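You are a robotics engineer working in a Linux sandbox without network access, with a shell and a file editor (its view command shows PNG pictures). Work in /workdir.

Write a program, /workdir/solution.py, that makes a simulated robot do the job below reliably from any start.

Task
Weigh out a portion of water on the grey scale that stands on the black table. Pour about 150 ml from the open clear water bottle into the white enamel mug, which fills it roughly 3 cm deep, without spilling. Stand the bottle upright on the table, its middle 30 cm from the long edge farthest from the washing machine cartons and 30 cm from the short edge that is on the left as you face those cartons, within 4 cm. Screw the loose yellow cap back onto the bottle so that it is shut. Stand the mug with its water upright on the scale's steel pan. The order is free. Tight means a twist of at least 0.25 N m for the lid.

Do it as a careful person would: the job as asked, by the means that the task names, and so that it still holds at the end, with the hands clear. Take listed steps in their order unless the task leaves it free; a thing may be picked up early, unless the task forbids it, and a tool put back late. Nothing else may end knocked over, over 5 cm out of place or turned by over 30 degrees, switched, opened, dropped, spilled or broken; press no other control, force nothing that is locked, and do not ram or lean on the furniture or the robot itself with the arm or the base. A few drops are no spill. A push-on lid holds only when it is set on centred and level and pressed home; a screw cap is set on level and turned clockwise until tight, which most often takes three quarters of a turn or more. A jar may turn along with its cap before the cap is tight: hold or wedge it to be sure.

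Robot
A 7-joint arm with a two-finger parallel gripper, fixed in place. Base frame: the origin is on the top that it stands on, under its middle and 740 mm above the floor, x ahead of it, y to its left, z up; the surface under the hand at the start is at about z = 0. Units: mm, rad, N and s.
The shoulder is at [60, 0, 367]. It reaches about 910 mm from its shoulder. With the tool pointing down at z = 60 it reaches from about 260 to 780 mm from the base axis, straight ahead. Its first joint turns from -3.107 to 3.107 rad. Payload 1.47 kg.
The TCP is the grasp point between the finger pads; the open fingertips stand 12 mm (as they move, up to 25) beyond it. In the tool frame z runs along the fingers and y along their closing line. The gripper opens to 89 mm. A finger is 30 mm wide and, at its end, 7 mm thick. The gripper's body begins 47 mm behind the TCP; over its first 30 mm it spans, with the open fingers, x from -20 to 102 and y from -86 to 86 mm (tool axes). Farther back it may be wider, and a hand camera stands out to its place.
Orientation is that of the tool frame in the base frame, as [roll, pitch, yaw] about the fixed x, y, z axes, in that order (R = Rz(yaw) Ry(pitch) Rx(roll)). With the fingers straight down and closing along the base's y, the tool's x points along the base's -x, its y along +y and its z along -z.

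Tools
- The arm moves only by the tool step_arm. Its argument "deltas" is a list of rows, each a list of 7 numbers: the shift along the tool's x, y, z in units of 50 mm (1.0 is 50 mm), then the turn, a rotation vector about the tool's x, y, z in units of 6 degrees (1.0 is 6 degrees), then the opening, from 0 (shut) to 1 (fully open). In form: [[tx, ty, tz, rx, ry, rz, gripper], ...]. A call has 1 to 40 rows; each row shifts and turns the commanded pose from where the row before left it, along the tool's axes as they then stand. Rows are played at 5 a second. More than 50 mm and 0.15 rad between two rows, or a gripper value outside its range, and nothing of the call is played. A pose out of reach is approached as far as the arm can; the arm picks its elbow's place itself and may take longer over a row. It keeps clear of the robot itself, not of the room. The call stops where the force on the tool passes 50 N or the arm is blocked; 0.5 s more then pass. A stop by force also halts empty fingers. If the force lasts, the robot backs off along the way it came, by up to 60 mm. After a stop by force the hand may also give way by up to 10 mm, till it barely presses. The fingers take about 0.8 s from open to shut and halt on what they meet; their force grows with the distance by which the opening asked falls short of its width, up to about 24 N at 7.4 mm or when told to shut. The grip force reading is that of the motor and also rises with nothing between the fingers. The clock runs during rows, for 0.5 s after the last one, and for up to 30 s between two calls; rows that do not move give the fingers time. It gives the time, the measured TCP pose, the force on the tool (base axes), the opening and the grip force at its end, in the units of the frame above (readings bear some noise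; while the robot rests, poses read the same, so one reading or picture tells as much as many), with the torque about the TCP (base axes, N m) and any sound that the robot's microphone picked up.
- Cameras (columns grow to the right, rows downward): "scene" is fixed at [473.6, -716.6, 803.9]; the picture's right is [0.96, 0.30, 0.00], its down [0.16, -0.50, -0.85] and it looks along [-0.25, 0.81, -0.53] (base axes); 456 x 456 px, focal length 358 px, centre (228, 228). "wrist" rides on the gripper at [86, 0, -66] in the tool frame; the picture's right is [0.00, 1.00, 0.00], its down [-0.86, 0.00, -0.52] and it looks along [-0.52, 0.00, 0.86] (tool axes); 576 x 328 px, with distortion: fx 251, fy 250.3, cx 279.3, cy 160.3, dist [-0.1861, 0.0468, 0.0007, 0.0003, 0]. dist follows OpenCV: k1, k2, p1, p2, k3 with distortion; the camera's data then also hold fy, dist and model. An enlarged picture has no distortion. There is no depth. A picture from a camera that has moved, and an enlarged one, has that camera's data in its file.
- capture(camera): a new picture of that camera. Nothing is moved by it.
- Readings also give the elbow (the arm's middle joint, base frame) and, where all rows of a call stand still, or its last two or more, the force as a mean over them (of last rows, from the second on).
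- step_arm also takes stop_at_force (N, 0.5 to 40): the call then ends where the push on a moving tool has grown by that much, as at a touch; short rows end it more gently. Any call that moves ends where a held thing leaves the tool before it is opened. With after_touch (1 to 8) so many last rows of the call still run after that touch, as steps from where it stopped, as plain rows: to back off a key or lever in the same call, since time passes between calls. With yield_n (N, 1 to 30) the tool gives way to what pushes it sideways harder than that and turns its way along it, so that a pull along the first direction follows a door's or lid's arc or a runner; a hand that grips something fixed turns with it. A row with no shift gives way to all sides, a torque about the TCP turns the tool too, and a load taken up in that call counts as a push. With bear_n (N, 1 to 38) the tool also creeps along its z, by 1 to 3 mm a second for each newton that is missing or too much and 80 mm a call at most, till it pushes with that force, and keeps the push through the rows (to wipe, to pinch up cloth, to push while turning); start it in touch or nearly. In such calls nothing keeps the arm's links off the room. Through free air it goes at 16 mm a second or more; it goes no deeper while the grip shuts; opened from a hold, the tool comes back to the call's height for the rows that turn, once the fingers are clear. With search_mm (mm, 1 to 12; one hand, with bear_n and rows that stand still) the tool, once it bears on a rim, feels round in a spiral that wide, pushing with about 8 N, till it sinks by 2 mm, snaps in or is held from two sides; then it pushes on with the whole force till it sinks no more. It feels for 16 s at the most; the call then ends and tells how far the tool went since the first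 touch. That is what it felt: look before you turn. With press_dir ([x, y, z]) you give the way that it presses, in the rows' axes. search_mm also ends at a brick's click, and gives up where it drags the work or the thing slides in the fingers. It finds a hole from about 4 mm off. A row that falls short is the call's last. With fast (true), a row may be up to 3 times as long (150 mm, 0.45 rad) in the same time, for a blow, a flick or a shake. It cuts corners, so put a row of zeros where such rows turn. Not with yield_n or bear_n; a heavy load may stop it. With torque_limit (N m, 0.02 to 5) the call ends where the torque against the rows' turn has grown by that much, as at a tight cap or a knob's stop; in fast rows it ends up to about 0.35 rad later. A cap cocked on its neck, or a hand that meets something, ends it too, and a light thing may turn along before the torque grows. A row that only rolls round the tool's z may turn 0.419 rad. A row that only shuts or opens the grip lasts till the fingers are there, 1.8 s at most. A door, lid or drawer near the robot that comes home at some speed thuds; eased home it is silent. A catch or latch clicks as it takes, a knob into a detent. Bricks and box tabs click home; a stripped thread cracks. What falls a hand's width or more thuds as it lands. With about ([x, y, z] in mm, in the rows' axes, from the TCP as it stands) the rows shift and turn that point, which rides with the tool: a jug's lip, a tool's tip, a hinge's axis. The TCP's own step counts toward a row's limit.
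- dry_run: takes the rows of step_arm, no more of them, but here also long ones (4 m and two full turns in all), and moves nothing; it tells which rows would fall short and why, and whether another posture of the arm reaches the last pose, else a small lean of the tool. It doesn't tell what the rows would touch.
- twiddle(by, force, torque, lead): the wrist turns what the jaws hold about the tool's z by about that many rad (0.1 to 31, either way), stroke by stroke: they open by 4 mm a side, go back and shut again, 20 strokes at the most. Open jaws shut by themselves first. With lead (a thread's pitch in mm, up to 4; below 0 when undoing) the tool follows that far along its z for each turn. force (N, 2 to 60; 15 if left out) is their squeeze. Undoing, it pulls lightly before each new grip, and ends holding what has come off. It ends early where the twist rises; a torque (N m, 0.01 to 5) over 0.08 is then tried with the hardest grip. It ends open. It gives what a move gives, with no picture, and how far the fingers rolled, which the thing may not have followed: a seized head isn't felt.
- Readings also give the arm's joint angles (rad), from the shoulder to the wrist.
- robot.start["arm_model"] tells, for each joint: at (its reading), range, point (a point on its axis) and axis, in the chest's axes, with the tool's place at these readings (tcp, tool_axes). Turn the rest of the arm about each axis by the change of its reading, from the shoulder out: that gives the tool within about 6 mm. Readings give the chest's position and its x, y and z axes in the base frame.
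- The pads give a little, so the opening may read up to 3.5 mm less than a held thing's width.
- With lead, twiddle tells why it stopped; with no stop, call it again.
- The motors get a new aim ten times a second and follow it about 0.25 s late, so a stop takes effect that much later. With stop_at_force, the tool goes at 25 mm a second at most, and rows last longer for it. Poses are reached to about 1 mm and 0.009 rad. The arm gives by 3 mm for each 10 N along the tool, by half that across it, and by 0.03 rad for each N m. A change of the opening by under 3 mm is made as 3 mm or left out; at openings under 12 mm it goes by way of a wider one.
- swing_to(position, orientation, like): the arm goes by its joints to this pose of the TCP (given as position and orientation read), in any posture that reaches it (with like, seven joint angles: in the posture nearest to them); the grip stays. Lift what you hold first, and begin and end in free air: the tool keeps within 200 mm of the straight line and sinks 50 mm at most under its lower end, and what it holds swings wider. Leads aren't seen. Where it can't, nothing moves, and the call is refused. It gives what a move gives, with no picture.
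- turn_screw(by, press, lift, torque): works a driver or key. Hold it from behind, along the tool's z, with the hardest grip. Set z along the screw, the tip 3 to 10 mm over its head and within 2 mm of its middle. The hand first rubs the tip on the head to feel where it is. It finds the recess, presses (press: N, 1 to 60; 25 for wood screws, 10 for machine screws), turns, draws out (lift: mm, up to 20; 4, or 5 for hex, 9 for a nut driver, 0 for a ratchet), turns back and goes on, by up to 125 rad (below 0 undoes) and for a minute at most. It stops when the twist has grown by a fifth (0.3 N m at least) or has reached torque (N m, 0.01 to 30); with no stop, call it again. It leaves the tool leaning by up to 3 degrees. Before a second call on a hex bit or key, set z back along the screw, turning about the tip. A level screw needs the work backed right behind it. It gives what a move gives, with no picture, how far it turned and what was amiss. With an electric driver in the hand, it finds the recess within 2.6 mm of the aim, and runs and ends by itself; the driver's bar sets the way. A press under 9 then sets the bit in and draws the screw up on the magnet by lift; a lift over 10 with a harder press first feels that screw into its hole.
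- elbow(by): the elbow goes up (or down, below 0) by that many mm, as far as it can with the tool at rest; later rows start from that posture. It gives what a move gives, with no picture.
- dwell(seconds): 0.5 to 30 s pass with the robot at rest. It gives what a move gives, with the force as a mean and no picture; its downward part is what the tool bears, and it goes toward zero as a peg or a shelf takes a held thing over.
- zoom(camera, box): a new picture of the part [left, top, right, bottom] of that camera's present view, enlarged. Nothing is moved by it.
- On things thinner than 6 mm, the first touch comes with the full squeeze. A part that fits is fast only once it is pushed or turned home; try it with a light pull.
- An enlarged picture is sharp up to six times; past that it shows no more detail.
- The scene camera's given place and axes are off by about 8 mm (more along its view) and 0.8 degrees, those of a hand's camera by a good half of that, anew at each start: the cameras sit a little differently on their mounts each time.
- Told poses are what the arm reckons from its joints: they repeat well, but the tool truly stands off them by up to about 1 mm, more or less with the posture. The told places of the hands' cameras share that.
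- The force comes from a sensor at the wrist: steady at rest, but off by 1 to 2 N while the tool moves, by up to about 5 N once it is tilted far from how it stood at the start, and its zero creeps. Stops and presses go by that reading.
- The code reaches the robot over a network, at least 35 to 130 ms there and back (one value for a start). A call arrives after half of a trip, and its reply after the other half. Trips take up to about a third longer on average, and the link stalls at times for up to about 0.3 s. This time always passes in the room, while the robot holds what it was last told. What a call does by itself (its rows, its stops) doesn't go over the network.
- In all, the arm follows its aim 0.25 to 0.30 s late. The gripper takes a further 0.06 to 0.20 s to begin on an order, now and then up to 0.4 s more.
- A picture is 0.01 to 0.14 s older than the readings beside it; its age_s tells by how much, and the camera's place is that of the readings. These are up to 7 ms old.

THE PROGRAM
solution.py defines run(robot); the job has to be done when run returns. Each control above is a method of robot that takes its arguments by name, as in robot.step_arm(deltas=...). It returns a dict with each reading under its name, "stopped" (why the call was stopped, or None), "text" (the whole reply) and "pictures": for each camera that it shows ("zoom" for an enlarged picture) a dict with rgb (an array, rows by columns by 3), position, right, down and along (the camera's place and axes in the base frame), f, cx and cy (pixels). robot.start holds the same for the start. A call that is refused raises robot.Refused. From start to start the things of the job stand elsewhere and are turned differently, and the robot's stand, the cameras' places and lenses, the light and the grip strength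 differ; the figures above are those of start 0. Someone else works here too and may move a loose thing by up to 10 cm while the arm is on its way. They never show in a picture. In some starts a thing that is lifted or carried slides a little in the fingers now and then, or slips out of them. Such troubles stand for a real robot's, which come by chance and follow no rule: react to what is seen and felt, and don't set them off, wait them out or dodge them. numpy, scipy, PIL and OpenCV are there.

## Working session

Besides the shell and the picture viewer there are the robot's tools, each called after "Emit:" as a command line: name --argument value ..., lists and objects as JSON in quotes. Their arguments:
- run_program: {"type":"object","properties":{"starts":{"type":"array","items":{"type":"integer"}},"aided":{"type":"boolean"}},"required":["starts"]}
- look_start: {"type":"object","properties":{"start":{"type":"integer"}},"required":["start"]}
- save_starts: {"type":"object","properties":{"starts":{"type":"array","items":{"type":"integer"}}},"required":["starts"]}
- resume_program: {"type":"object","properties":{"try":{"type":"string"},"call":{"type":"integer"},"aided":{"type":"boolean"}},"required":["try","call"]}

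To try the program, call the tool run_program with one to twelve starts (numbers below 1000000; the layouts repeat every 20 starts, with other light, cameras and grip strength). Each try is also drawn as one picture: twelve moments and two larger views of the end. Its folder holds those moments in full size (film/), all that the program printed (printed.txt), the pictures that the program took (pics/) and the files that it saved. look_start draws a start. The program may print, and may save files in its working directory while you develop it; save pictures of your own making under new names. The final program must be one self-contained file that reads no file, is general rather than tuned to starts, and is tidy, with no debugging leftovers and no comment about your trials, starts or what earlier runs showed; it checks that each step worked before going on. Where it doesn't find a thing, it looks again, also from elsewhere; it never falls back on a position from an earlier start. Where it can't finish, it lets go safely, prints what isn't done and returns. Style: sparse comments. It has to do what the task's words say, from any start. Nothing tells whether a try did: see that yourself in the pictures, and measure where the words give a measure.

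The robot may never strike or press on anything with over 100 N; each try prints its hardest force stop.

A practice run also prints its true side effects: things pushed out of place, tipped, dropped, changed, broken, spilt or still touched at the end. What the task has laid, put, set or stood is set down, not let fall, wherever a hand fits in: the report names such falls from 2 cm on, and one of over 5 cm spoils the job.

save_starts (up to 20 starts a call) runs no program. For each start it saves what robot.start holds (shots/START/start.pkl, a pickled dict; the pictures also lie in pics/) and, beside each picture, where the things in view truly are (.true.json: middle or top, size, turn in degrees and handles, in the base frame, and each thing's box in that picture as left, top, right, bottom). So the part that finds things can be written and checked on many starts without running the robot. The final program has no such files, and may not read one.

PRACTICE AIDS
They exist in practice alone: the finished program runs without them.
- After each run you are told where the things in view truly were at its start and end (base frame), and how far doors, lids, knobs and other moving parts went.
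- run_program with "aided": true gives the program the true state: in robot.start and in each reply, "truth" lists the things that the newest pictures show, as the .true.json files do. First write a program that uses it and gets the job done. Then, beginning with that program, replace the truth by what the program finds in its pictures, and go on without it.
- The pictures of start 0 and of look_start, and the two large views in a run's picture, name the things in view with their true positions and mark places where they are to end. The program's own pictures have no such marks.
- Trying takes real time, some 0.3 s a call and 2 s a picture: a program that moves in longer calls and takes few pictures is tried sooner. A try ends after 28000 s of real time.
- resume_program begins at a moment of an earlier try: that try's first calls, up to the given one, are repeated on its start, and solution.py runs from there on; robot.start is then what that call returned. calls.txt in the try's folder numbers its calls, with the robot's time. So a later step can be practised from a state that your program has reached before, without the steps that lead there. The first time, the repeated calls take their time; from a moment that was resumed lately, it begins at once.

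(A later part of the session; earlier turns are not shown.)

```bash
cd /workdir; sed -n 520,700p src/50_job.py; cat src/40_plan.py
```

```text
        self.eyes.forget(RING)
        if lean:
            self.release(50)
            self.rise()
        self.screw(gripped=not lean)

    def over_cap(self):
        self.approach(RING, self.turns, lambda choice: at_height(self.room.place[RING], np.array([252.0])), 50, 1)

    def turn_back(self, start):
        arm = self.arm
        arm.sync()
        turned = wrap(yaw_of(start) - yaw_of(arm.R) - STROKE / 2) + STROKE / 2
        arm.travel(spin_on_the_spot(arm.p[None], rot_z(-turned)[None] @ start, turned, 8), rate=0.7)
        arm.move(at_height(self.room.place[RING], 252))
        self.eyes.forget(CAPPED)

    def screw(self, gripped=False):
        """Starts the cap on its thread with one stroke, bearing on it lightly."""
        arm = self.arm
        if not gripped:
            self.over_cap()
            arm.move_exactly(at_height(self.room.place[RING], TURN_Z), arm.aim[1], 40)
            arm.grip(0)
        if abs(arm.width - 31) > 4:
            raise Failed("the cap is not between the fingers")
        p, R = arm.aim
        arm.play([(p, rot_z(-a) @ R) for a in np.linspace(0, STROKE, 14)[1:]], bear_n=5, torque_limit=0.15)
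        log('stroke', arm.p, arm.torque, arm.force, arm.width)  #dev
        self.threaded = True
        self.release(50)
        self.turn_back(hand(yaw_of(R)))
        snap(self)  #dev
        self.tighten(over=True)

    def tighten(self, over=False):
        if not over:
            self.over_cap()
        start = hand(yaw_of(self.arm.aim[1]))
        for _ in range(6):
            if self.see(RING, reach=20) is None:
                self.over_cap()
                start = hand(yaw_of(self.arm.aim[1]))
            self.arm.move_exactly(at_height(self.room.place[RING], SHUT_H + 35), start)
            self.tight = self.pin_and_twist()
            if self.tight:
                return self.rise()
            self.turn_back(start)
        raise Failed("the cap is not tight")

    def pin_and_twist(self):
        """Pins the bottle to the table with the fingertips on its cap, so that it can't turn along, and twists.
        Tells whether the cap has become tight."""
        arm = self.arm
        arm.grip(14)
        if not arm.touch(14, 2):
            raise Failed("the cap is not on the bottle")
        log('cap top', arm.p)  #dev
        arm.move(arm.aim[0] + UP)
        arm.rest(2)
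        zero = np.r_[arm.force, 1000 * arm.torque]
        J = arm.kin.jacobian(arm.q[None])[2][0]
        give = J / JOINT_STIFFNESS @ J.T + np.diag([0.15, 0.15, 0.31, 3e-5, 3e-5, 0])

        def load():
            return np.r_[arm.force, 1000 * arm.torque] - zero

        def press(push, twist=0.0):
            """Brings the push to that force and every other load to nothing."""
            error = (load() - [0, 0, push, 0, 0, 0]) * [0.7, 0.7, 1, 0.7, 0.7, 0]
            level = 0.4 * np.cross(arm.R[:, 2], -UP)[:2]
            shift = np.r_[(give @ error)[:5] + np.r_[0, 0, 0, 2e-5 * error[3:5] + level], -twist]
            p, R = arm.aim
            arm.play([(p + t * shift[:3], rot(t * shift[3:]) @ R) for t in ((0.5, 1) if twist else (0.5, 1, 1, 1))])
            log('  press', round(push), arm.p, np.degrees(arm.R[:2, 2]), arm.width, load().round(1))  #dev
        twists, turned = [0.0] * 3, 0.0
        for _ in range(60):
            if np.median(twists[-3:]) > 0.33 or turned > STROKE - 0.1 or arm.width > 20 or norm(arm.R[:2, 2]) > 0.05:
                break
            if load()[2] < 37:
                press(min(42, load()[2] + np.clip(load()[2], 3, 8)))
            else:
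                step = 0.14 if twists[-1] < 0.1 else 0.07
                press(42, step)
                turned += step
                twists.append(load()[5] / 1000)
        down = arm.p[2] < SHUT_H + 25
        for push in (28, 14):
            if load()[2] > push:
                press(push)
        arm.play([(arm.aim[0] + rise * UP, arm.aim[1]) for rise in (2, 4, 6)])
        arm.grip(50)
        arm.sync()
        arm.move(at_height(arm.p, SHUT_H + 35), speed=40)
        log('twists', (np.array(twists[3:]) * 100).round().astype(int), down)  #dev
        return down and sorted(twists)[-2] > 0.295

    def deliver(self):
        """Carries the shut bottle to its goal by the cap."""
        arm, room = self.arm, self.room

        def steps(choice):
            return at_height(room.place[RING], BOTTLE_H - 4 + np.array([28, 0])) - 14 * hand(choice.yaw, choice.lean)[:, 2]
        choice = self.approach(RING, lambda: self.plan.deliveries(30), steps, 60)
        if self.take(RING, 31, 10) < 40:
            raise Failed("the bottle did not come up with its cap")
        arm.move(at_height(arm.aim[0], choice.p1[2]), speed=50)
        self.carry(choice, 90)
        room.place[RING] = room.goal
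        arm.move(arm.aim[0] - 15 * UP, speed=40)
        self.set_down(30, 60)
        arm.move(arm.aim[0] + 50 * UP, speed=50)

    # The whole.

    def mug_on_pan(self):
        return bool(self.room.on_pan(self.room.place[MUG], MUG_R + 8))

    def portion_in(self):
        return self.poured > PORTION - 12

    def check(self):
        """Looks where the loose things really are."""
        for kind in list(self.room.place):
            self.find(kind)
        log('checked', {kind.name: xy for kind, xy in self.room.place.items()}, self.room.mark)  #dev

    def undone(self):
        """What is still to do, with the steps that do it."""
        if self.room is None or len(self.room.place) + self.cap_on < 3:
            return [("finding the things, and all that follows", self.survey)]
        steps = [(self.mug_on_pan(), "standing the mug on the scale", self.mug_to_scale),
                 (self.weighed, "reading the scale", self.weigh),
                 (self.portion_in(), "pouring the portion", self.pour),
                 (self.cap_on, "setting the cap on", self.set_cap_on),
                 (self.threaded, "screwing the cap on", self.screw),
                 (self.tight, "tightening the cap", self.tighten),
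                 (norm(self.room.place[RING] - self.room.mark) < 30, "standing the bottle at its place", self.deliver)]
        return [(what, step) for done, what, step in steps if not done]


def run(robot):
    job = Job(robot)
    restore(job)  #dev
    troubles, sure = [], False
    for _ in range(30):
        undone = job.undone()
        if (sure and not undone) or len(troubles) > 6:
            break
        try:
            if job.room and (not undone or job.doubted):
                job.check()
                sure, job.doubted = True, False
            else:
                sure = False
                log('STEP', undone[0][0], round(job.arm.clock))  #dev
                snap(job)  #dev
                undone[0][1]()
        except Failed as trouble:
            log('TROUBLE', trouble, round(job.arm.clock), job.arm.p, job.arm.width)  #dev
            troubles.append(str(trouble))
            job.doubted = True
            try:
                job.let_go()
            except Failed as trouble:
                log('TROUBLE in letting go', trouble)  #dev
                troubles.append(str(trouble))
    log('END', round(job.arm.clock), [what for what, _ in job.undone()], troubles)  #dev
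    if job.undone() or not sure:
        print("Not done:", "; ".join(what for what, _ in job.undone()) or "the last check", "- because", *troubles[-1:])


# ---------------------------------------------------------------- the room and the plans

SAFE_Z = 265.0
PINCH_Z = 82.0
GRIP_Z = 115.0
GRIP_LEAN = np.radians(80)
GRIP_WIDTH = 64.0
STAND_OFF = 35.0
CARRY_Z = 252.0
MAX_TILT = np.radians(100)
DETOURS = [(0, 0), (95, 0), (0, -110), (0, 110), (95, 110), (95, -110)]
PROFILE = np.array([(28, 34), (56, 34), (84, 34), (112, 34), (138, 32), (163, 25), (184, 18), (204, 17)], float)
BOTTLE_AXIS = hand(0, GRIP_LEAN)[2]
HELD_MUG = np.array([(x, 41 + y, z, 28) for x in (-17, 17) for y in (-17, 17) for z in (22, 64)] +
                    [(0, 101, 40, 22), (35, 90, 40, 22), (-35, 90, 40, 22), (55, 66, 40, 22), (-55, 66, 40, 22)], float)
TURN_Z = 229.0
STROKE = np.radians(150)


class Room:
    """What is known of the room: poses of the table and the scale, places of the loose things."""

    def __init__(self, table, scale):
        self.table, self.scale = table, scale
        self.place = {}
        self.clutter = []
        self.handle = 0.0
        self.pan_z = PAN_Z

    @property
    def mark(self):
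        return to_base(self.table, TABLE / 2 - GOAL_INSET)

    @property
    def goal(self):
        """The mark, or a spot close by if something stands too near it."""
        spots = Map(self.mark, 24, 3).xy.reshape(-1, 2)
        spots = spots[norm(spots - self.mark) <= 24]
        room = distance(at_height(spots, 50), self.shapes(RING) + OWN_STAND) - BOTTLE_R
        return spots[np.argmax(np.minimum(room, 20) - 0.2 * norm(spots - self.mark))]

    def display(self, x):
        return at_height(to_base(self.scale, np.stack(np.broadcast_arrays(x, DISPLAY_Y), -1)), DISPLAY_Z)

    def on_pan(self, xy, inset=0.0):
        return np.all(np.abs(to_local(self.scale, xy)) < PAN / 2 - inset, -1)

    def ground(self, xy):
        return self.pan_z if self.on_pan(xy) else 0.0

    def fixtures(self):
        def part(pose, y, z0, z1, half, radius=0.0):
            return prism(to_base(pose, (0, y)), z0, z1, half, radius, pose[2])
        return [part(self.scale, 20, 0, PAN_Z, (160, 140)), part(self.scale, -160, 0, 82, (160, 42)),
                part(self.scale, 142, 0, 330, (0, 0), 18), part(self.scale, 142, 312, 428, (88, 26)),
                part(self.table, -1350, -740, 700, (2000, 510))] + self.clutter

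    def shapes(self, *without):
        shapes = self.fixtures()
        for kind, xy in self.place.items():
            z = self.ground(xy)
            if kind in without:
                continue
            if kind is RING:
                shapes += [prism(xy, z, z + top, radius=r) for top, r in ((150, 34), (180, 27), (220, 18))]
            elif kind is MUG:
                shapes += [prism(xy, z, z + MUG_H, radius=MUG_R), prism(xy + 60 * heading(self.handle), z, z + 72, radius=16)]
            else:
                shapes.append(prism(xy, z, z + CAP_H, radius=CAP_R))
        return shapes


def pour_poses(mug, yaw, side, tilts, slide):
    """Poses that tip the held bottle from upright; from 50 degrees on its lip hangs over the mug's rim point."""
    axis = at_height(heading(yaw), 0) * side[:, None]
    toward = np.cross(axis, UP)[:, None]
    late = np.maximum(tilts, np.radians(50))
    c, s = np.cos(late), np.sin(late)
    reach = BOTTLE_H - GRIP_Z
    out = 12 + reach * s + 12 * c
    height = np.maximum(29 + 12 * s - reach * c, 23 - MUG_H + GRIP_Z * c + BOTTLE_R * s)
    early = 1 - np.minimum(tilts / late, 1)
    out = out + (128 - out) * early
    height = height + (CARRY_Z - PAN_Z - MUG_H - height) * early + 14 * np.sin(np.pi * early)
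    axes = rot(axis[:, None] * tilts[:, None]) @ hand(yaw, GRIP_LEAN)[:, None]
    return mug - toward * out[:, None] + UP * height[:, None] + slide * axes @ BOTTLE_AXIS, axes


def tilt_of(R):
    """The tilt of the held bottle, in degrees."""
    return np.degrees(np.arccos(np.clip(R[2] @ BOTTLE_AXIS, -1, 1)))


def yaw_of(R):
    """The yaw of hand() for a tool whose closing line is level."""
    return np.arctan2(R[..., 0, 1], -R[..., 1, 1])


class Options:
    """A batch of ways to go on: the posture that each has reached, its margin, and whatever describes it."""

    def __init__(self, kin, **columns):
        self.kin, self.columns = kin, columns

    def __getattr__(self, name):
        if name not in self.columns:
        return self.columns[name]

    def __len__(self):
        return len(self.q)

    def take(self, index, **more):
        return Options(self.kin, **{**{name: column[index] for name, column in self.columns.items()}, **more})

    def add(self, **columns):
        return Options(self.kin, **{**self.columns, **columns})

    def times(self, **choices):
        """Each option with each of the choices."""
        old, new = grid(np.arange(len(self)), np.arange(len(next(iter(choices.values())))))
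        return self.take(old, **{name: np.asarray(column)[new] for name, column in choices.items()})

    def follow(self, path, space, stay=False):
        q, margin = self.kin.follow(self.q, path, space, self.margin)
        return self.add(q=self.q if stay else q, margin=margin).take(margin > 0)

    def best(self, count):
        return self.take(np.argsort(self.cost - np.minimum(self.margin, 22))[:count])

    def merged(self, other):
        return Options(self.kin, **{name: np.concatenate([column, other.columns[name]])
                                    for name, column in self.columns.items()})


class Planner:
    def __init__(self, arm, room):
        self.arm, self.kin, self.room = arm, arm.kin, room
        self.slide = 0.0

    def here(self):
        return Options(self.kin, q=self.arm.q[None], margin=np.array([40.0]), cost=np.zeros(1))

    def starts(self, p, R, space, tries, cost=0.0, **columns):
        """Postures at these poses, to be reached through free air."""
        q, index = self.kin.postures(p, R, tries)
        margin = np.minimum(self.kin.clearance(q, space) - 8, 150 * (self.kin.slack(q) - 0.1))
        cost = np.broadcast_to(cost, len(p))[index] + 0.8 * norm(q - self.arm.q) + 4 * np.abs(q[:, 2])
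        columns = {name: column[index] if np.ndim(column) else np.full(len(q), column) for name, column in columns.items()}
        return Options(self.kin, q=q, first=q, margin=margin, cost=cost, **columns).take(margin > 0)

    def carries(self, options, p0, R0, p1, spin, space, then=lambda options: options):
        """Carries each option from p0 to p1, with detours if the direct ways are tight."""
        options, found = options.add(p0=p0, R0=R0, p1=p1, spin=spin), None
        for number, (rise, bulge) in enumerate(DETOURS):
            tried = options.add(detour=np.full(len(options), number), cost=options.cost + 2 * np.abs(spin) + 4 * bool(number))
            tried = then(tried.follow(arc(p0, p1, R0, spin, 26, rise, bulge), space))
            found = tried if found is None else found.merged(tried)
            if np.sum(found.margin > 15) > 2:
                break
        return found

    def views(self, kind, xy, leans, gaps):
        """Postures from which the camera sees that place."""
        target = at_height(xy, self.room.ground(xy) + kind.z)
        yaw, lean, gap = grid(circle(12), np.radians(leans), gaps)
        R = hand(yaw, lean)
        p = target - R[..., 2] * ((max(SAFE_Z, target[2] + 50) + gap - target[2]) / np.cos(lean))[:, None]
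        eye = p + turn(R, CAMERA)
        sight = eye[:, None] + (target - eye)[:, None] * np.linspace(0, 0.8, 14)[:, None]
        free = distance(sight, self.room.shapes(kind) + OWN_STAND).min(1) > 0.8 * kind.radius
        slant = norm((eye - target)[:, :2]) / (eye - target)[:, 2]
        return self.starts(p[free], R[free], Space(self.room.shapes()), 4, (14 * slant + gap / 30)[free],
                           yaw=yaw[free], lean=lean[free], gap=gap[free])

    def fronts(self, point, outward):
        """Postures from which the camera faces that point of an upright face."""
        aside, above, far, way = grid(np.radians([0, 22, -22, 44, -44]), np.radians([15, 30, 45]), [200, 290, 380], [1, -1])
        R = hand(outward + aside + np.pi * (way > 0), way * (np.pi / 2 - above) + np.arccos(CAMERA_AXES[2, 2]))
        p = point - far[:, None] * (R @ CAMERA_AXES[:, 2]) - R @ CAMERA
        return self.starts(p, R, Space(self.room.shapes()), 6, 6 * np.abs(aside) + 6 * above + far / 60, spot=p)

    def bottle_grips(self, xy, lift_to):
        space, around = Space(self.room.shapes()), Space(self.room.shapes(RING))
        yaw = circle(24)
        back = xy - STAND_OFF * heading(yaw)
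        o = self.starts(at_height(back, SAFE_Z), hand(yaw, GRIP_LEAN), space, 10, yaw=yaw, back=back, lean=GRIP_LEAN)
        o = o.follow(line(at_height(o.back, SAFE_Z), at_height(o.back, GRIP_Z), hand(o.yaw, GRIP_LEAN), 5), around)
        o = o.follow(line(at_height(o.back, GRIP_Z), at_height(xy, GRIP_Z), hand(o.yaw, GRIP_LEAN), 2), around)
        held = np.tile(at_height(xy, GRIP_Z), (len(o), 1))
        o = o.follow(line(held, at_height(xy, lift_to), hand(o.yaw, GRIP_LEAN), 4), Space(around.shapes, GRIP_WIDTH))
        return o.take(distinct(o, 60))

    def held_bottle(self):
        return np.c_[(PROFILE[:, :1] - GRIP_Z - self.slide) * BOTTLE_AXIS, PROFILE[:, 1]]

    def holding(self):
        return Space(self.room.shapes(RING), GRIP_WIDTH, self.held_bottle())

    def pours(self, o, p0):
        """From holding the bottle upright at p0 with the options' yaw, on to pouring."""
        xy = self.room.place[MUG]
        mug = at_height(xy, self.room.pan_z + MUG_H)
        tilts = np.linspace(0, MAX_TILT, 14)
        yaw, side = grid(circle(18), [-1.0, 1.0])
        poses = pour_poses(mug, yaw, side, tilts, self.slide)
        handle = prism(xy + 60 * heading(self.room.handle), 0, mug[2] - 10, radius=14)
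        tipping = Space(self.room.shapes(RING, MUG) + [handle], GRIP_WIDTH, self.held_bottle() - [0, 0, 0, 6])
        able = self.starts(poses[0][:, -2], poses[1][:, -2], tipping, 6, number=np.arange(len(yaw)))
        number = np.unique(able.number)
        o = o.times(number=number, pour_yaw=yaw[number], side=side[number])
        return self.carries(o, np.tile(p0, (len(o), 1)), hand(o.yaw, GRIP_LEAN), poses[0][o.number, 0],
                            wrap(o.pour_yaw - o.yaw), self.holding(),
                            lambda o: o.follow(pick(poses, o.number), tipping, stay=True))

    def peeks(self, points, facing):
        """Ways to hold the upright bottle so that the camera sees these points past it, from about that side."""
        p0, R0 = self.arm.aim
        steps = np.arange(-240, 241, 40)
        dx, dy, z, spin = grid(steps, steps, p0[2] + np.arange(0, 201, 40), np.radians(np.arange(-90, 91, 15)))
        p, R = at_height(p0[:2] + np.c_[dx, dy], z), hand(yaw_of(R0) + spin, GRIP_LEAN)
        sight = (points - p[:, None]) @ R - CAMERA
        seen = unit(sight) @ CAMERA_AXES
        good = np.all((np.abs(seen[..., 0]) < 1.1 * seen[..., 2]) & (np.abs(seen[..., 1]) < 0.57 * seen[..., 2]), 1)
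        eye = p + turn(R, CAMERA) - points.mean(0)
        good &= (unit(eye) @ facing > 0.62) & (norm(eye) > 130) & (norm(eye) < 480)
        index = np.flatnonzero(good)
        for ball in self.holding().tool[len(HAND_SPHERES):]:
            aside = norm(np.cross(unit(sight[index]), ball[:3] - CAMERA))
            index = index[np.all(aside > ball[3] + 4, 1)]
        cost = (norm(p - p0) / 25 + 4 * np.abs(spin) + 12 * (1 - unit(eye) @ facing) + norm(eye) / 100)[index]
        index, cost = index[np.argsort(cost)[:600]], np.sort(cost)[:600]
        o = self.here().times(p1=p[index], spin=spin[index], cost=cost)
        o = o.add(p0=np.tile(p0, (len(o), 1)), R0=np.tile(R0, (len(o), 1, 1)), detour=np.zeros(len(o), int))
        return o.follow(arc(o.p0, o.p1, o.R0, o.spin, 14), self.holding())

    def set_downs(self, o, p0, yaw0, spots):
        """From holding the bottle upright at p0, on to standing it at one of the spots and leaving it."""
        around, height = Space(self.room.shapes(RING)), CARRY_Z + self.slide
        number, yaw = grid(np.arange(len(spots)), circle(24))
        able = np.unique(self.starts(at_height(spots[number], GRIP_Z), hand(yaw, GRIP_LEAN), around, 6,
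                                     number=np.arange(len(yaw))).number)
        o = o.add(from_p=p0, from_yaw=yaw0).times(spot=spots[number[able]], down_yaw=yaw[able], rank=number[able])

        def leave(o):
            for a, za, b, zb, count in ((0, height, 0, GRIP_Z, 4), (0, GRIP_Z, 1, GRIP_Z, 2), (1, GRIP_Z, 1, SAFE_Z, 4)):
                back = STAND_OFF * heading(o.down_yaw)
                o = o.follow(line(at_height(o.spot - a * back, za), at_height(o.spot - b * back, zb),
                                  hand(o.down_yaw, GRIP_LEAN), count), around)
            return o
        return self.carries(o.add(cost=o.cost + o.rank / 4), o.from_p, hand(o.from_yaw, GRIP_LEAN), at_height(o.spot, height),
                            wrap(o.down_yaw - o.from_yaw), self.holding(), leave)

    def mug_moves(self, target):
        xy, shapes = self.room.place[MUG], self.room.shapes(MUG)
        low, high = self.room.ground(xy) + PINCH_Z, PAN_Z + PINCH_Z + 38
        aside = np.radians([0, 20, -20, 40, -40, 65, -65])
        yaw = self.room.handle + np.pi / 2 + aside
        wall = xy + pinch_offset(yaw)
        o = self.starts(at_height(wall, SAFE_Z), hand(yaw), Space(self.room.shapes()), 24, 5 * np.abs(aside),
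                        yaw=yaw, lean=0.0, wall=wall)
        o = o.follow(line(at_height(o.wall, SAFE_Z), at_height(o.wall, low), hand(o.yaw), 5), Space(shapes, 44))
        o = o.follow(line(at_height(o.wall, low), at_height(o.wall, high), hand(o.yaw), 4), Space(shapes, 8))
        o = o.take(distinct(o, 50)).times(spin=np.radians(np.arange(-165, 181, 15)))
        end = target + pinch_offset(o.yaw + o.spin)
        o = o.add(cost=o.cost + 3 * np.abs(wrap(self.room.handle + o.spin - azimuth(target))))

        def leave(o):
            rest, R = at_height(o.p1, PAN_Z + PINCH_Z - 10), hand(o.yaw + o.spin)
            return o.follow(join(line(o.p1, rest, R, 2), line(rest, at_height(rest, SAFE_Z + 20), R, 3)), Space(shapes, 44))
        return self.carries(o, at_height(o.wall, high), hand(o.yaw), at_height(end, high), o.spin,
                            Space(shapes, 8, HELD_MUG), leave)

    def turns(self, spots, shapes):
        """Postures over a bottle at these spots, from which the hand can come down and turn its cap."""
        number, yaw = grid(np.arange(len(spots)), circle(12))
        o = self.starts(at_height(spots[number], SAFE_Z + 10), hand(yaw), Space(shapes, 50), 6,
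                        yaw=yaw, lean=0.0, spot=spots[number], number=number)
        top, low = at_height(o.spot, SAFE_Z + 10), at_height(o.spot, TURN_Z - 6)
        o = o.follow(join(line(top, low, hand(o.yaw), 2), spin_on_the_spot(low, hand(o.yaw), -STROKE, 12)), Space(shapes, 50))
        return o.take(np.abs(o.first[:, 4]) < 1.0)

    def capping_spots(self):
        """Where to stand the bottle for capping: its goal if the hand can turn the cap there, and free spots near it."""
        shapes = self.room.shapes(RING)
        spots = Map(self.room.table, 700, 50).xy.reshape(-1, 2)
        reach = norm(spots - SHOULDER)
        spots = spots[on_table(self.room.table, spots, 90) & (reach > 310) & (reach < 620) & (spots[:, 0] > 0) &
                      (distance(at_height(spots, 5), shapes + OWN_STAND) > 85)]
        spots = np.vstack([self.room.goal, spots[np.argsort(norm(spots - self.room.goal))[:60:2]]])
        o = self.turns(spots, shapes)
        able = np.unique(o.number[o.margin > 12])
        return spots[able[able == 0]], spots[able[able > 0]]

    def cap_moves(self):
        """Ways to take the cap, if need be with leaning fingers."""
        xy, shapes = self.room.place[CAP], self.room.shapes(CAP)
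        yaw, lean = grid(circle(24), np.radians([0, 20, -20, 35, -35]))
        low = cap_grip(xy, self.room.ground(xy), yaw, lean)
        o = self.starts(at_height(low, SAFE_Z), hand(yaw, lean), Space(self.room.shapes()), 6, 22 * np.abs(lean) + 6 * (lean != 0),
                        yaw=yaw, lean=lean, low=low)
        return o.follow(line(at_height(o.low, SAFE_Z), o.low, hand(o.yaw, o.lean), 7), Space(shapes, 60))

    def cap_settings(self, lean, offset):
        """Postures over the bottle for the held cap, whose middle is at offset in tool axes."""
        yaw = circle(24)
        low = at_height(self.room.place[RING], BOTTLE_H - 9) - turn(hand(yaw, lean), offset)
        space = Space(self.room.shapes(RING), 50)
        o = self.starts(low + 60 * UP, hand(yaw, lean), space, 8, yaw=yaw, lean=lean, low=low)
        o = o.follow(line(o.low + 60 * UP, o.low, hand(o.yaw, lean), 2), space)
        if lean == 0:
            o = o.follow(spin_on_the_spot(o.low, hand(o.yaw), -STROKE, 12), space)
        return o.add(cost=o.cost + 4 * np.abs(o.first[:, 4]))

    def deliveries(self, lift):
        """Ways to take the shut bottle by its cap and stand it at its goal."""
        xy, shapes = self.room.place[RING], self.room.shapes(RING)
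        found = None
        for lean in np.radians([0, -25, 25, -45, 45]):
            yaw = circle(18)
            low = at_height(xy, BOTTLE_H - 4) - 14 * hand(yaw, lean)[..., 2]
            load = np.c_[(at_height((0, 0), PROFILE[:, 0] - BOTTLE_H + 4) @ hand(0, lean)) + [0, 0, 14], PROFILE[:, 1]]
            o = self.starts(low + 55 * UP, hand(yaw, lean), Space(shapes, 60), 5, 4 * abs(lean),
                            yaw=yaw, lean=lean, low=low)
            o = o.follow(line(o.low + 55 * UP, o.low, hand(o.yaw, lean), 2), Space(shapes, 60))
            o = o.follow(line(o.low, o.low + lift * UP, hand(o.yaw, lean), 3), Space(shapes, 32))
            o = o.take(distinct(o, 24)).times(spin=np.radians(np.arange(-120, 121, 20)))
            end = at_height(self.room.goal, BOTTLE_H - 4 + lift) - 14 * hand(o.yaw + o.spin, lean)[..., 2]

            def leave(o):
                rest, R = o.p1 - lift * UP, hand(o.yaw + o.spin, o.lean)
                return o.follow(join(line(o.p1, rest, R, 3), line(rest, rest + 50 * UP, R, 2)), Space(shapes, 60))
            o = self.carries(o, o.low + lift * UP, hand(o.yaw, lean), end, o.spin, Space(shapes, 32, load), leave)
            found = o if found is None else found.merged(o)
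        return found


def pinch_offset(yaw):
    """From the mug's middle to where the fingers pinch its wall."""
    return (MUG_R - 2) * heading(yaw + np.pi / 2)


def cap_grip(xy, ground, yaw, lean):
    """The TCP's place at which the lowest part of the pads holds the cap just above the ground."""
    tip = np.stack([-8 * np.sign(lean), 0 * lean, np.full(np.shape(lean), 24.5)], -1)
    return at_height(xy, ground + 1.8 + 7 * np.abs(np.sin(lean))) - turn(hand(yaw, lean), tip)


def distinct(options, count):
    """The best of the options, leaving out those whose posture is nearly that of a better one."""
    chosen = []
    for i in np.argsort(options.cost - np.minimum(options.margin, 22)):
        if len(chosen) < count and all(np.abs(options.q[i] - options.q[j]).max() > 0.22 for j in chosen):
            chosen.append(i)
    return np.array(chosen, int)
```

```bash
cd /workdir; cat src/30_view.py src/31_find.py; cut -c1-200 src/34_digits.py; cat src/35_eyes.py
```

```text
# ---------------------------------------------------------------- pictures

CAMERA = np.array([86.4, 0.0, -66.0])
CAMERA_AXES = np.array([[0, -0.8562, -0.5167], [1, 0, 0], [0, -0.5167, 0.8562]])


class View:
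    """A picture of the wrist camera. mount is the correction of its told place: shift, turn and focal length."""

    def __init__(self, picture, mount, width=FULL_OPEN):
        self.rgb = np.asarray(picture["rgb"], np.float32)
        self.told = np.array(picture["position"], float)
        self.told_axes = Rotation.from_matrix(np.array([picture[k] for k in ("right", "down", "along")]).T).as_matrix()
        self.focal = np.array([picture["f"], picture.get("fy") or picture["f"]], float)
        self.centre = np.array([picture["cx"], picture["cy"]], float)
        self.dist = np.zeros(5) if picture.get("dist") is None else np.array(picture["dist"], float)
        self.mount = mount
        self.width = width

    @property
    def position(self):
        return self.told + self.told_axes @ self.mount[:3]

    @property
    def axes(self):
        return self.told_axes @ rot(self.mount[3:6])

    def project(self, points):
        d = (points - self.position) @ self.axes
        depth = np.where(d[..., 2] > 0.3 * norm(d), d[..., 2], np.nan)
        x, y = d[..., 0] / depth, d[..., 1] / depth
        k1, k2, p1, p2, k3 = self.dist
        r2 = x * x + y * y
        k = 1 + r2 * (k1 + r2 * (k2 + r2 * k3))
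        bent = np.stack([x * k + 2 * p1 * x * y + p2 * (r2 + 2 * x * x), y * k + p1 * (r2 + 2 * y * y) + 2 * p2 * x * y], -1)
        return bent * self.focal * (1 + self.mount[6]) + self.centre

    def hidden(self, points):
        """Which points lie behind the hand."""
        d = (points - self.position) @ self.axes @ CAMERA_AXES.T
        eye = CAMERA + CAMERA_AXES @ self.mount[:3]
        slack = 3 if self.mount.any() else 9
        tip = 25 - 13 * (self.width / FULL_OPEN) ** 2.5 + slack
        hidden = np.zeros(points.shape[:-1], bool)
        for x in (15 + slack, 5, -5, -15 - slack):
            t = (x - eye[0]) / np.minimum(d[..., 0], -1e-6)
            y, z = np.abs(eye[1] + t * d[..., 1]) - self.width / 2, eye[2] + t * d[..., 2]
            hidden |= (t < 1) & (z < tip) & ((y > -slack) | (z < slack - 44)) & (y < 8 + slack + 0.45 * (tip - z))
        return hidden

    def sample(self, image, points):
        """The image's values at these points of the room; nan where they can't be seen."""
        uv = self.project(points)
        seen = np.all((uv >= 1) & (uv <= np.array(image.shape[1::-1]) - 2), -1) & ~self.hidden(points)
        uv = np.where(seen[..., None], uv, 0).astype(np.float32).reshape(-1, points.shape[-2], 2)
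        values = cv2.remap(image, uv, None, cv2.INTER_LINEAR).reshape(seen.shape + image.shape[2:])
        values[~seen] = np.nan
        return values


class Map:
    """A level grid of points."""

    def __init__(self, centre, half, step):
        self.step = step
        ticks = np.arange(-round(half / step), round(half / step) + 1) * step
        self.xy = np.asarray(centre, float)[:2] + np.stack(np.meshgrid(ticks, ticks), -1)

    def layers(self, views, channel, z):
        points = at_height(self.xy, z)
        return np.array([view.sample(channel(view.rgb), points) for view in views])

    def read(self, layer, xy):
        uv = ((xy - self.xy[0, 0]) / self.step).astype(np.float32).reshape(-1, xy.shape[-2], 2)
        return cv2.remap(layer, uv, None, cv2.INTER_LINEAR, borderValue=np.nan).reshape(xy.shape[:-1])


def quantile(values, share=0.5, least=1):
    """Along the first axis, leaving out what wasn't seen."""
    values = np.sort(values, 0)
    count = np.isfinite(values).sum(0)
    place = np.maximum(count - 1, 0) * share
    low, high = (np.take_along_axis(values, k.astype(int)[None], 0)[0] for k in (np.floor(place), np.ceil(place)))
    return np.where(count >= least, low + (high - low) * (place % 1), np.nan).astype(np.float32)


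def lightness(rgb):
    return np.log(rgb[..., 0] + rgb[..., 1] + 16)


def yellowness(rgb):
    r, g, b = np.moveaxis(rgb, -1, 0)
    return 3 * (np.minimum(r, 1.3 * g) - b) / (r + b + 24)


# ---------------------------------------------------------------- finding things

def greenness(rgb):
    r, g, b = np.moveaxis(rgb, -1, 0)
    return np.maximum(g - np.maximum(r, b) - 20, 0) / 60


def table_tone(rgb):
    return lightness(rgb) - 2 * np.log((rgb[..., 2] + 8) / (rgb[..., 1] + 8))


def whiteness(rgb):
    return 1.3 * np.log(rgb[..., :2].min(-1) + 80)


def blur(layer, sigma):
    return cv2.GaussianBlur(np.nan_to_num(layer).astype(np.float32), (0, 0), sigma)


def directions(layers):
    slope = np.stack(np.gradient(layers, axis=(2, 1)), -1)
    return slope / (norm(slope)[..., None] + 0.12)


def correlate(field, kernel):
    return cv2.filter2D(np.float32(field), -1, np.float32(kernel), borderType=cv2.BORDER_CONSTANT)


def slopes(area, views, channel, z):
    """The direction in which the channel rises, as far as the views agree on it at that height."""
    slope = directions(area.layers(views, channel, z))
    return blur(np.nansum(slope, 0) / (np.isfinite(slope).sum(0) + 0.7), 1.0)


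def edge(a, b):
    """Points from a to b, with the normal that points to the left."""
    a, b = np.array(a, float), np.array(b, float)
    points = np.linspace(a, b, int(norm(b - a) / 4))
    return np.hstack([points, np.tile(unit([a[1] - b[1], b[0] - a[0]]), (len(points), 1))])


def match(area, parts, yaws, allowed=True):
    """The pose (x, y, yaw) at which outlines agree best with their fields of slopes, and the agreement."""
    best = -np.inf, None
    for yaw in yaws:
        R, total = rot_z(yaw)[:2, :2], 0
        for field, outline in parts:
            cell = np.round(outline[:, :2] @ R.T / area.step).astype(int)
            reach = np.abs(cell).max()
            kernel = np.zeros((2 * reach + 1, 2 * reach + 1, field.shape[2]), np.float32)
            weight = outline[:, 2:] @ R.T if field.shape[2] == 2 else outline[:, 2:]
            np.add.at(kernel, (cell[:, 1] + reach, cell[:, 0] + reach), weight)
            total = total + sum(correlate(field[..., k], kernel[..., k]) for k in range(field.shape[2]))
        total = np.where(allowed, total, -np.inf)
        if total.max() > best[0]:
            best = total.max(), np.r_[area.xy.reshape(-1, 2)[total.argmax()], yaw]
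    return best[1], best[0] / sum(len(outline) for _, outline in parts)


def to_base(pose, xy):
    return pose[:2] + np.asarray(xy, float) @ rot_z(pose[2])[:2, :2].T


def to_local(pose, xy):
    return (np.asarray(xy, float)[..., :2] - pose[:2]) @ rot_z(pose[2])[:2, :2]


def on_table(table, xy, inset=0.0):
    return np.all(np.abs(to_local(table, xy)) < TABLE / 2 - inset, -1)


def find_table(views):
    """The table's pose: its y points away from the cartons, so its x points to the left as one faces them."""
    area = Map((150, 0), 1350, 7)
    x, y = TABLE / 2
    corners = [(x, y), (x, -y), (-x, -y), (-x, y)]
    outline = np.vstack([edge(corners[k - 1], corners[k]) for k in range(4)])
    table, _ = match(area, [(slopes(area, views, table_tone, 0), outline)], np.radians(np.arange(0, 180, 1.5)), norm(area.xy) < 750)
    area = Map(table, 760, 3)
    table, score = match(area, [(slopes(area, views, table_tone, 0), outline)], table[2] + np.radians(np.arange(-1.6, 1.7, 0.2)),
                         norm(area.xy - table[:2]) < 30)
    brown = []
    for side in (-1, 1):
        points = at_height(to_base(table, np.stack(grid(np.arange(-600, 601, 30), side * np.arange(850, 1051, 50)), -1)), 0)
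        seen = quantile(np.array([view.sample(yellowness(view.rgb), points) for view in views]))
        brown.append(np.sum(seen > 0.3) / (np.isfinite(seen).sum() + 10))
    if score < 0.08 or abs(brown[0] - brown[1]) < 0.25:
        return None
    return table + [0, 0, np.pi * (brown[1] > brown[0])]


def find_scale(views, table):
    """The pose of the pan's middle; its y points toward the display."""
    pan = np.vstack([edge((157, -110), (157, 110)), edge((150, 120), (-150, 120)), edge((-157, 110), (-157, -110))])
    apron = np.vstack([edge((-157, -120), (-157, -198)), edge((-155, -200), (155, -200)), edge((157, -198), (157, -120))])
    text = np.stack([np.linspace(-30, 30, 15), np.full(15, DISPLAY_Y), np.full(15, 10)], -1)
    scale = np.r_[table[:2], 0]
    for half, step, yaws in ((800, 7, np.arange(0, 360, 3)), (300, 3, np.arange(-3, 3.1, 0.75))):
        area = Map(scale, half, step)
        green = blur(np.minimum(quantile(area.layers(views, greenness, DISPLAY_Z), 1), 1), 20 / step)
        parts = [(slopes(area, views, lightness, PAN_Z), pan), (slopes(area, views, lightness, 48), apron),
                 (green[..., None], text)]
        scale, score = match(area, parts, scale[2] + np.radians(yaws), on_table(table, area.xy))
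    return scale if score > 0.12 else None


def find_clutter(views, table, known):
    """Prisms over the coloured things on the table that are no part of the job."""
    area = Map(table, 740, 5)
    warm = quantile(area.layers(views, yellowness, 45)) > 0.2
    warm &= on_table(table, area.xy, 15) & np.all([norm(area.xy - xy) > 75 for xy in known], 0)
    warm = cv2.morphologyEx(np.uint8(warm), cv2.MORPH_OPEN, np.ones((3, 3)))
    count, labels = cv2.connectedComponents(cv2.dilate(warm, np.ones((9, 9))))
    shapes = []
    for k in range(1, count):
        if warm[labels == k].sum() > 40:
            centre, size, angle = cv2.minAreaRect(np.float32(area.xy[labels == k]))
            shapes.append(prism(centre, 0, 125, np.array(size) / 2, 12, np.radians(angle)))
    return shapes


class Round:
    """A kind of round thing. Going outward, its channel falls at its radius and may rise at another.
    That outline lies from low to high above what it stands on, and a neck may stand up inside it."""

    def __init__(self, name, channel, radius, low, high, rise=None, neck=0.0):
        self.name, self.channel, self.radius, self.low, self.high = name, channel, radius, low, high
        self.rise, self.neck = rise, neck
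        self.z = (low + high) / 2

    def candidates(self, views, area, allowed, base=0.0, slack=0.0):
        """Likely places with their scores, best first."""
        eye = views[0].position - at_height(area.xy.mean((0, 1)), base + self.z)
        stretch = eye[:2] / max(eye[2], 60) * (self.high - self.low) / 2 * (len(views) == 1)
        offset = Map((0, 0), self.radius + 8 + norm(stretch), area.step).xy
        offset = offset - np.clip(offset @ stretch / (stretch @ stretch + 1e-6), -1, 1)[..., None] * stretch
        r = norm(offset) + 1e-6
        band = np.exp(-((r - self.radius) / area.step / 1.2) ** 2)
        weight = band / band.sum()
        if self.rise:
            band = np.exp(-((r - self.rise) / area.step) ** 2)
            weight = 0.6 * weight - 0.4 * band / band.sum()
        inward = -offset / r[..., None]
        sectors = [(weight * np.maximum(inward @ way, 0) ** 4)[..., None] * inward * 16 / 3 for way in heading(circle(6))]
        reach = np.ones((2 * round(slack / area.step) + 1,) * 2)
        total, count = 0, 0
        for view in views:
            slope = directions(area.layers([view], self.channel, base + self.z))[0]
            seen = correlate(np.isfinite(slope[..., 0]), np.abs(weight))
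            slope = np.nan_to_num(slope)
            parts = [correlate(slope[..., 0], k[..., 0]) + correlate(slope[..., 1], k[..., 1]) for k in sectors]
            score = np.sort(parts, 0)[:4].mean(0)
            total, count = total + cv2.dilate(score, reach) + 0.1 * score, count + seen ** 3
        score = np.where(allowed, total / (count + 0.4), 0)
        found = []
        while len(found) < 4 and score.max() > 0.06:
            xy = area.xy.reshape(-1, 2)[score.argmax()]
            around = at_height(xy + (self.radius + 8) * heading(circle(24)), base + self.z)
            if not quantile(np.ravel([view.sample(yellowness(view.rgb), around) for view in views])) > 0.35:
                found.append((xy, score.max()))
            score[norm(area.xy - xy) < 45] = 0
        return found

    def fit(self, view, centre, share=0.5):
        """The middle of the outline near this point; None if it isn't there."""
        image = cv2.GaussianBlur(self.channel(view.rgb), (0, 0), 1.0)
        radius, eye = self.radius, view.position - centre
        pixel = norm(eye) / view.focal[0]
        ways = heading(circle(90))
        if self.neck:
            sight = radius * ways[:, None] + np.linspace(0, self.neck / eye[2], 8)[:, None] * (eye[:2] - radius * ways)[:, None]
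            ways = ways[norm(sight).min(1) > radius - 2]
        out = at_height(ways, 0)
        for span, gate in ((5.0, 1.2), (2.5, 0.6), (1.5, 0.45)):
            span, gate = span + pixel, gate * max(1, self.radius / 25) + 0.2 * pixel
            near = np.sum(out * (view.position - centre - radius * out), 1) > 0
            rim = centre + np.where(near, -1, 1)[:, None] * (self.high - self.low) / 2 * UP
            steps = np.arange(-span, span + 0.01, 0.1) + radius
            profile = view.sample(image, rim[:, None] + out[:, None] * steps[:, None])
            if self.channel is yellowness and not self.rise:
                profile = np.maximum.accumulate(profile[:, ::-1], 1)[:, ::-1]
            fall = np.nan_to_num(profile[:, :-8] - profile[:, 8:], nan=-1)
            edge_at = steps[4:-4][fall.argmax(1)]
            usable = (fall.max(1) > 0.04) & np.isfinite(profile).all(1)
            if usable.mean() < share:
                return None
            terms = np.c_[ways, np.ones(len(ways))][usable]
            solution = least_squares(lambda x: np.r_[terms @ x - edge_at[usable], 1.5 * (x[2] - self.radius)],
                                     [0, 0, radius], loss="cauchy", f_scale=gate / 2).x
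            agreeing = np.sum(np.abs(terms @ solution - edge_at[usable]) < gate) / len(ways)
            centre, radius = centre + at_height(solution, 0), solution[2]
        self.last = round(float(radius), 2), round(float(agreeing), 2), len(ways)  #dev
        return centre if agreeing >= share and abs(radius - self.radius) < 0.08 * self.radius + 0.5 * pixel else None

    def gone(self, view, xy, ground):
        """Whether the picture shows that the thing has left that place."""
        inner, outer = (view.sample(self.channel(view.rgb), at_height(xy + r * heading(circle(60)), ground + self.z))
                        for r in (self.radius - 1.5, self.radius + 3))
        log('  there', self.name, np.isfinite(inner).sum(), quantile(inner), quantile(inner - outer))  #dev
        if self.channel is yellowness:
            return bool(quantile(inner, least=10) < 0.25)
        return bool(quantile(inner - outer, least=10) < 0.06)


CAP = Round("cap", yellowness, CAP_R - 0.7, 0, CAP_H - 1)
RING = Round("bottle", yellowness, CAP_R - 0.2, RING_Z - 2, RING_Z + 2, rise=12, neck=BOTTLE_H - RING_Z)
CAPPED = Round("bottle", yellowness, CAP_R - 0.7, RING_Z - 2, SHUT_H - 1)
MUG = Round("mug", whiteness, MUG_R - 1.5, MUG_H - 1, MUG_H - 1)
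MUG_ON_PAN = Round("mug", whiteness, MUG_R - 1.7, MUG_H - 1, MUG_H - 1, rise=MUG_R + 1)


def find_handle(view, xy, ground):
    """The direction of the mug's handle: a bright bar with darker flanks."""
    angles = circle(120)
    along, across = heading(angles)[:, None, None], heading(angles + np.pi / 2)[:, None, None]
    places = xy + along * np.arange(50, 69, 3)[:, None] + across * np.array([0, 13, -13])[:, None, None]
    bar, left, right = np.moveaxis(view.sample(whiteness(view.rgb), at_height(places, ground + 68)), 1, 0)
    score = np.nan_to_num(bar - np.fmax(left, right)).mean(1)
    score = score + np.roll(score, 1) + np.roll(score, -1)
    return angles[score.argmax()] if score.max() > 0.3 else None


DIGITS = [
    " .+##+.    +##.    .+##+.   .+##+.      ##+  .######.   +##+.  +#######  .+###.   .+##+. ",
    ".######. .####.   .######. .######.    +##+  +##++++.  +#####. +####### .##++##. .###### ",
    "+#+. +#+ ##+##.   +#+  +#+ +#+ .+#+   .###+  +#+      .##. +#.     .+#+ +#+  +#+ +#+ .##+",
    "+#+  +#+ + .##.   ...  +#+ ...  +#+   +#+#+  +#+      +#+          .##. +#+  +#+ ##.  +#+",
    "##.  .##   .##.        ##+     .##.  .#+.#+  +#++##.  ##..++.      +#+  +##..##. ##.  +##",
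    "##.  .##   .##.       +##.   .###.   +#..#+  +######. #######.    .##    +####+  +#+..###",
    "##.  .##   .##.      +##.    .###+. .#+ .#+  +++ .+#+ ###..+#+    ##+   .##++##. .#######",
    "##.  .##   .##.    .+##.       .+#+ +#..+#+.      .## ##+  .##   .##.   ##.  +##  .++++##",
    "+#+  +#+   .##.    +#+.    ...  .## ######## ..   .## +#+  .##   +#+    ##.  .##      +#+",
    "+#+..##+   .##.   +##.     +#+  +## +++++##+ ##+ .+#+ +##. +#+   ##+    ##+  +## +#+ .##.",
    ".######  +++###++ ######## .######+     .#+  +######. .######.  .##.    +##++##+ .#####+ ",
    " .+##+.  ######## ########  .####.      .#+   .+##+.   .+##+.   .##.     .+##+.   .###+. ",
]


class Eyes:
    """Takes pictures with the wrist camera, and learns from them how the camera really sits on the hand."""

    def __init__(self, arm):
        self.arm = arm
        self.mount = np.zeros(7)
        self.sightings = []
        self.stays = []

    def view(self):
        return View(self.arm.robot.capture(camera="wrist")["pictures"]["wrist"], self.mount, self.arm.width)

    def enlarged(self, view, points):
        uv = view.project(points)
        if not np.isfinite(uv).all():
            return view
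        size = np.array(view.rgb.shape[1::-1])
        half = size / 2 * np.clip(np.max(np.ptp(uv, axis=0) / size), 1 / 6, 1)
        middle = np.clip((uv.min(0) + uv.max(0)) / 2, half, size - half)
        box = np.round(np.r_[middle - half, middle + half]).astype(int).tolist()
        return View(self.arm.robot.zoom(camera="wrist", box=box)["pictures"]["zoom"], self.mount, self.arm.width)

    def locate(self, kind, guess, ground=0.0, reach=130.0, view=None):
        """The place of that thing within reach of the guess, or None."""
        view = view or self.view()
        area = Map(guess, reach + kind.radius + 12, 1.2)
        for xy, score in kind.candidates([view], area, norm(area.xy - guess) < reach, ground)[:2]:
            around = xy + (1.3 * kind.radius + 8) * heading(circle(8))
            near = self.enlarged(view, np.vstack([at_height(around, ground + z) for z in (kind.low, kind.high)]))
            centre = kind.fit(near, at_height(xy, ground + kind.z))
            log('locate', kind.name, guess.round(1), round(float(score), 2), centre, getattr(kind, 'last', None))  #dev
            if centre is not None:
                return self.sighted(kind, near, centre) if not ground else centre[:2]
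        return None

    def sighted(self, kind, view, centre):
        """Adds a sighting to the thing's present stay, or begins a new stay if the thing has moved."""
        stay = max((k for k, (other, _) in enumerate(self.stays) if other is kind), default=None)
        if stay is None or norm(self.stays[stay][1] - centre[:2]) > (22 if len(self.sightings) < 12 else 5):
            stay = len(self.stays)
            self.stays.append((kind, centre[:2]))
        ray = (centre - view.position) @ view.axes
        self.sightings.append((view.told, view.told_axes, ray / ray[2] * [1 + self.mount[6], 1 + self.mount[6], 1], kind.z, stay))
        self.calibrate()
        return self.stays[stay][1]

    def forget(self, kind):
        self.stays = [(None if other is kind else other, xy) for other, xy in self.stays]

    def calibrate(self):
        told, axes, rays, z, stay = (np.array(column) for column in zip(*self.sightings))
        error = 0.3 + (told[:, 2] - z) / 700

        def misses(x):
            eye = told + axes @ x[:3]
            way = turn(axes @ rot(x[3:6]), rays / [1 + x[6], 1 + x[6], 1])
            hit = eye + way * ((z - eye[:, 2]) / way[:, 2])[:, None]
            miss = (hit[:, :2] - x[7:].reshape(-1, 2)[stay]) / error[:, None]
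            return np.r_[(miss / (1 + miss ** 2 / 4) ** 0.25).ravel(), x[:7] / [4, 4, 6, 0.008, 0.008, 0.008, 0.002]]
        x = least_squares(misses, np.r_[self.mount, np.ravel([xy for _, xy in self.stays])], x_scale="jac").x
        self.mount[:] = x[:7]
        self.stays = [(kind, xy) for (kind, _), xy in zip(self.stays, x[7:].reshape(-1, 2))]
        log('  mount', x[:3], np.degrees(x[3:6]), round(x[6], 4), 'miss', misses(x)[-9:-7] * error[-1], x[7:].reshape(-1, 2)[stay[-1]])  #dev

    def bottle_slide(self):
        """How far the upright bottle has slid down in the fingers, as its ring shows; None if that isn't seen."""
        view = self.view()
        yaw, yellow = yaw_of(self.arm.R), np.minimum(yellowness(view.rgb), 0.7)
        ahead, up = grid(np.arange(-16, 16.1, 0.5), np.arange(-55, 8.1, 0.5))
        centres = self.arm.p + at_height(ahead[:, None] * heading(yaw), RING_Z - GRIP_Z + up)

        def shade(radius, angles, z):
            values = view.sample(yellow, centres[:, None] + at_height(radius * heading(yaw + np.pi + np.array(angles)), z))
            return np.nan_to_num(values).mean(1)
        front, sides = np.linspace(-1.1, 1.1, 11), [-1.3, -1.2, 1.2, 1.3]
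        score = (shade(CAP_R, front, 0) + shade(CAP_R, front, -1.5) + shade(CAP_R - 1, sides, -0.5)
                 - shade(CAP_R, front, -3.5) - shade(CAP_R + 1.5, sides, -0.5))
        best = score.argmax()
        log('in hand', ahead[best], up[best], round(float(score[best]), 2), self.arm.width)  #dev
        return -up[best] if score[best] > 0.9 else None

    def display(self, scale):
        """The number that the scale shows, or None."""
        def face(x, z):
            x, z = np.broadcast_arrays(x, z)
            return at_height(to_base(scale, np.stack([x, np.full(x.shape, DISPLAY_Y)], -1)), DISPLAY_Z + z)
        view = self.view()
        x, z = np.meshgrid(np.arange(-100, 100, 1.0), np.arange(55, -55, -1.0))
        lit = np.nan_to_num(view.sample(greenness(view.rgb), face(x, z))) > 0.6
        if lit.sum() < 50:
            return None
        x, z = np.median(x[lit]), np.median(z[lit])
        view = self.enlarged(view, face(x + np.array([-65, 65, 65, -65]), z + np.array([-28, -28, 28, 28])))
        text = view.sample(view.rgb, face(*np.meshgrid(x + np.arange(-62, 62, 0.4), z + np.arange(26, -26, -0.4))))
        keep('text', text)  #dev
        return read_number(np.nan_to_num(text))


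def glyphs(rgb):
    """The signs of a line of lit text, from left to right, each on a grid of 8 by 12."""
    dark, bright = np.percentile(rgb[30:-30, 50:-50, 1], [45, 96])
    lit = np.clip((blur(rgb[..., 1], 0.8) - dark) / (bright - dark + 1), 0, 1)
    _, labels, boxes, _ = cv2.connectedComponentsWithStats(np.uint8(lit > 0.6), connectivity=4)
    found = []
    for left, top, width, height, _ in sorted(boxes[1:].tolist()):
        if not 40 < height < 72 or left == 0 or left + width == lit.shape[1]:
            continue
        for part in np.array_split(lit[top:top + height, left:left + width], max(1, round(width / height / 0.74)), 1):
            found.append(cv2.resize(part, (8, 12), interpolation=cv2.INTER_AREA))
    return found


def read_number(rgb):
    """The number before the unit, or None."""
    shades = np.array([[" .+#".index(c) / 3 for c in row] for row in DIGITS])
    templates = np.array([shades[:, 9 * k:9 * k + 8] for k in range(10)])
    misses = [np.mean((templates - sign) ** 2, (1, 2)) for sign in glyphs(rgb)[:-1]]
    if not misses or any(miss.min() > 0.05 for miss in misses):
        return None
    return int("".join(str(miss.argmin()) for miss in misses))
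```

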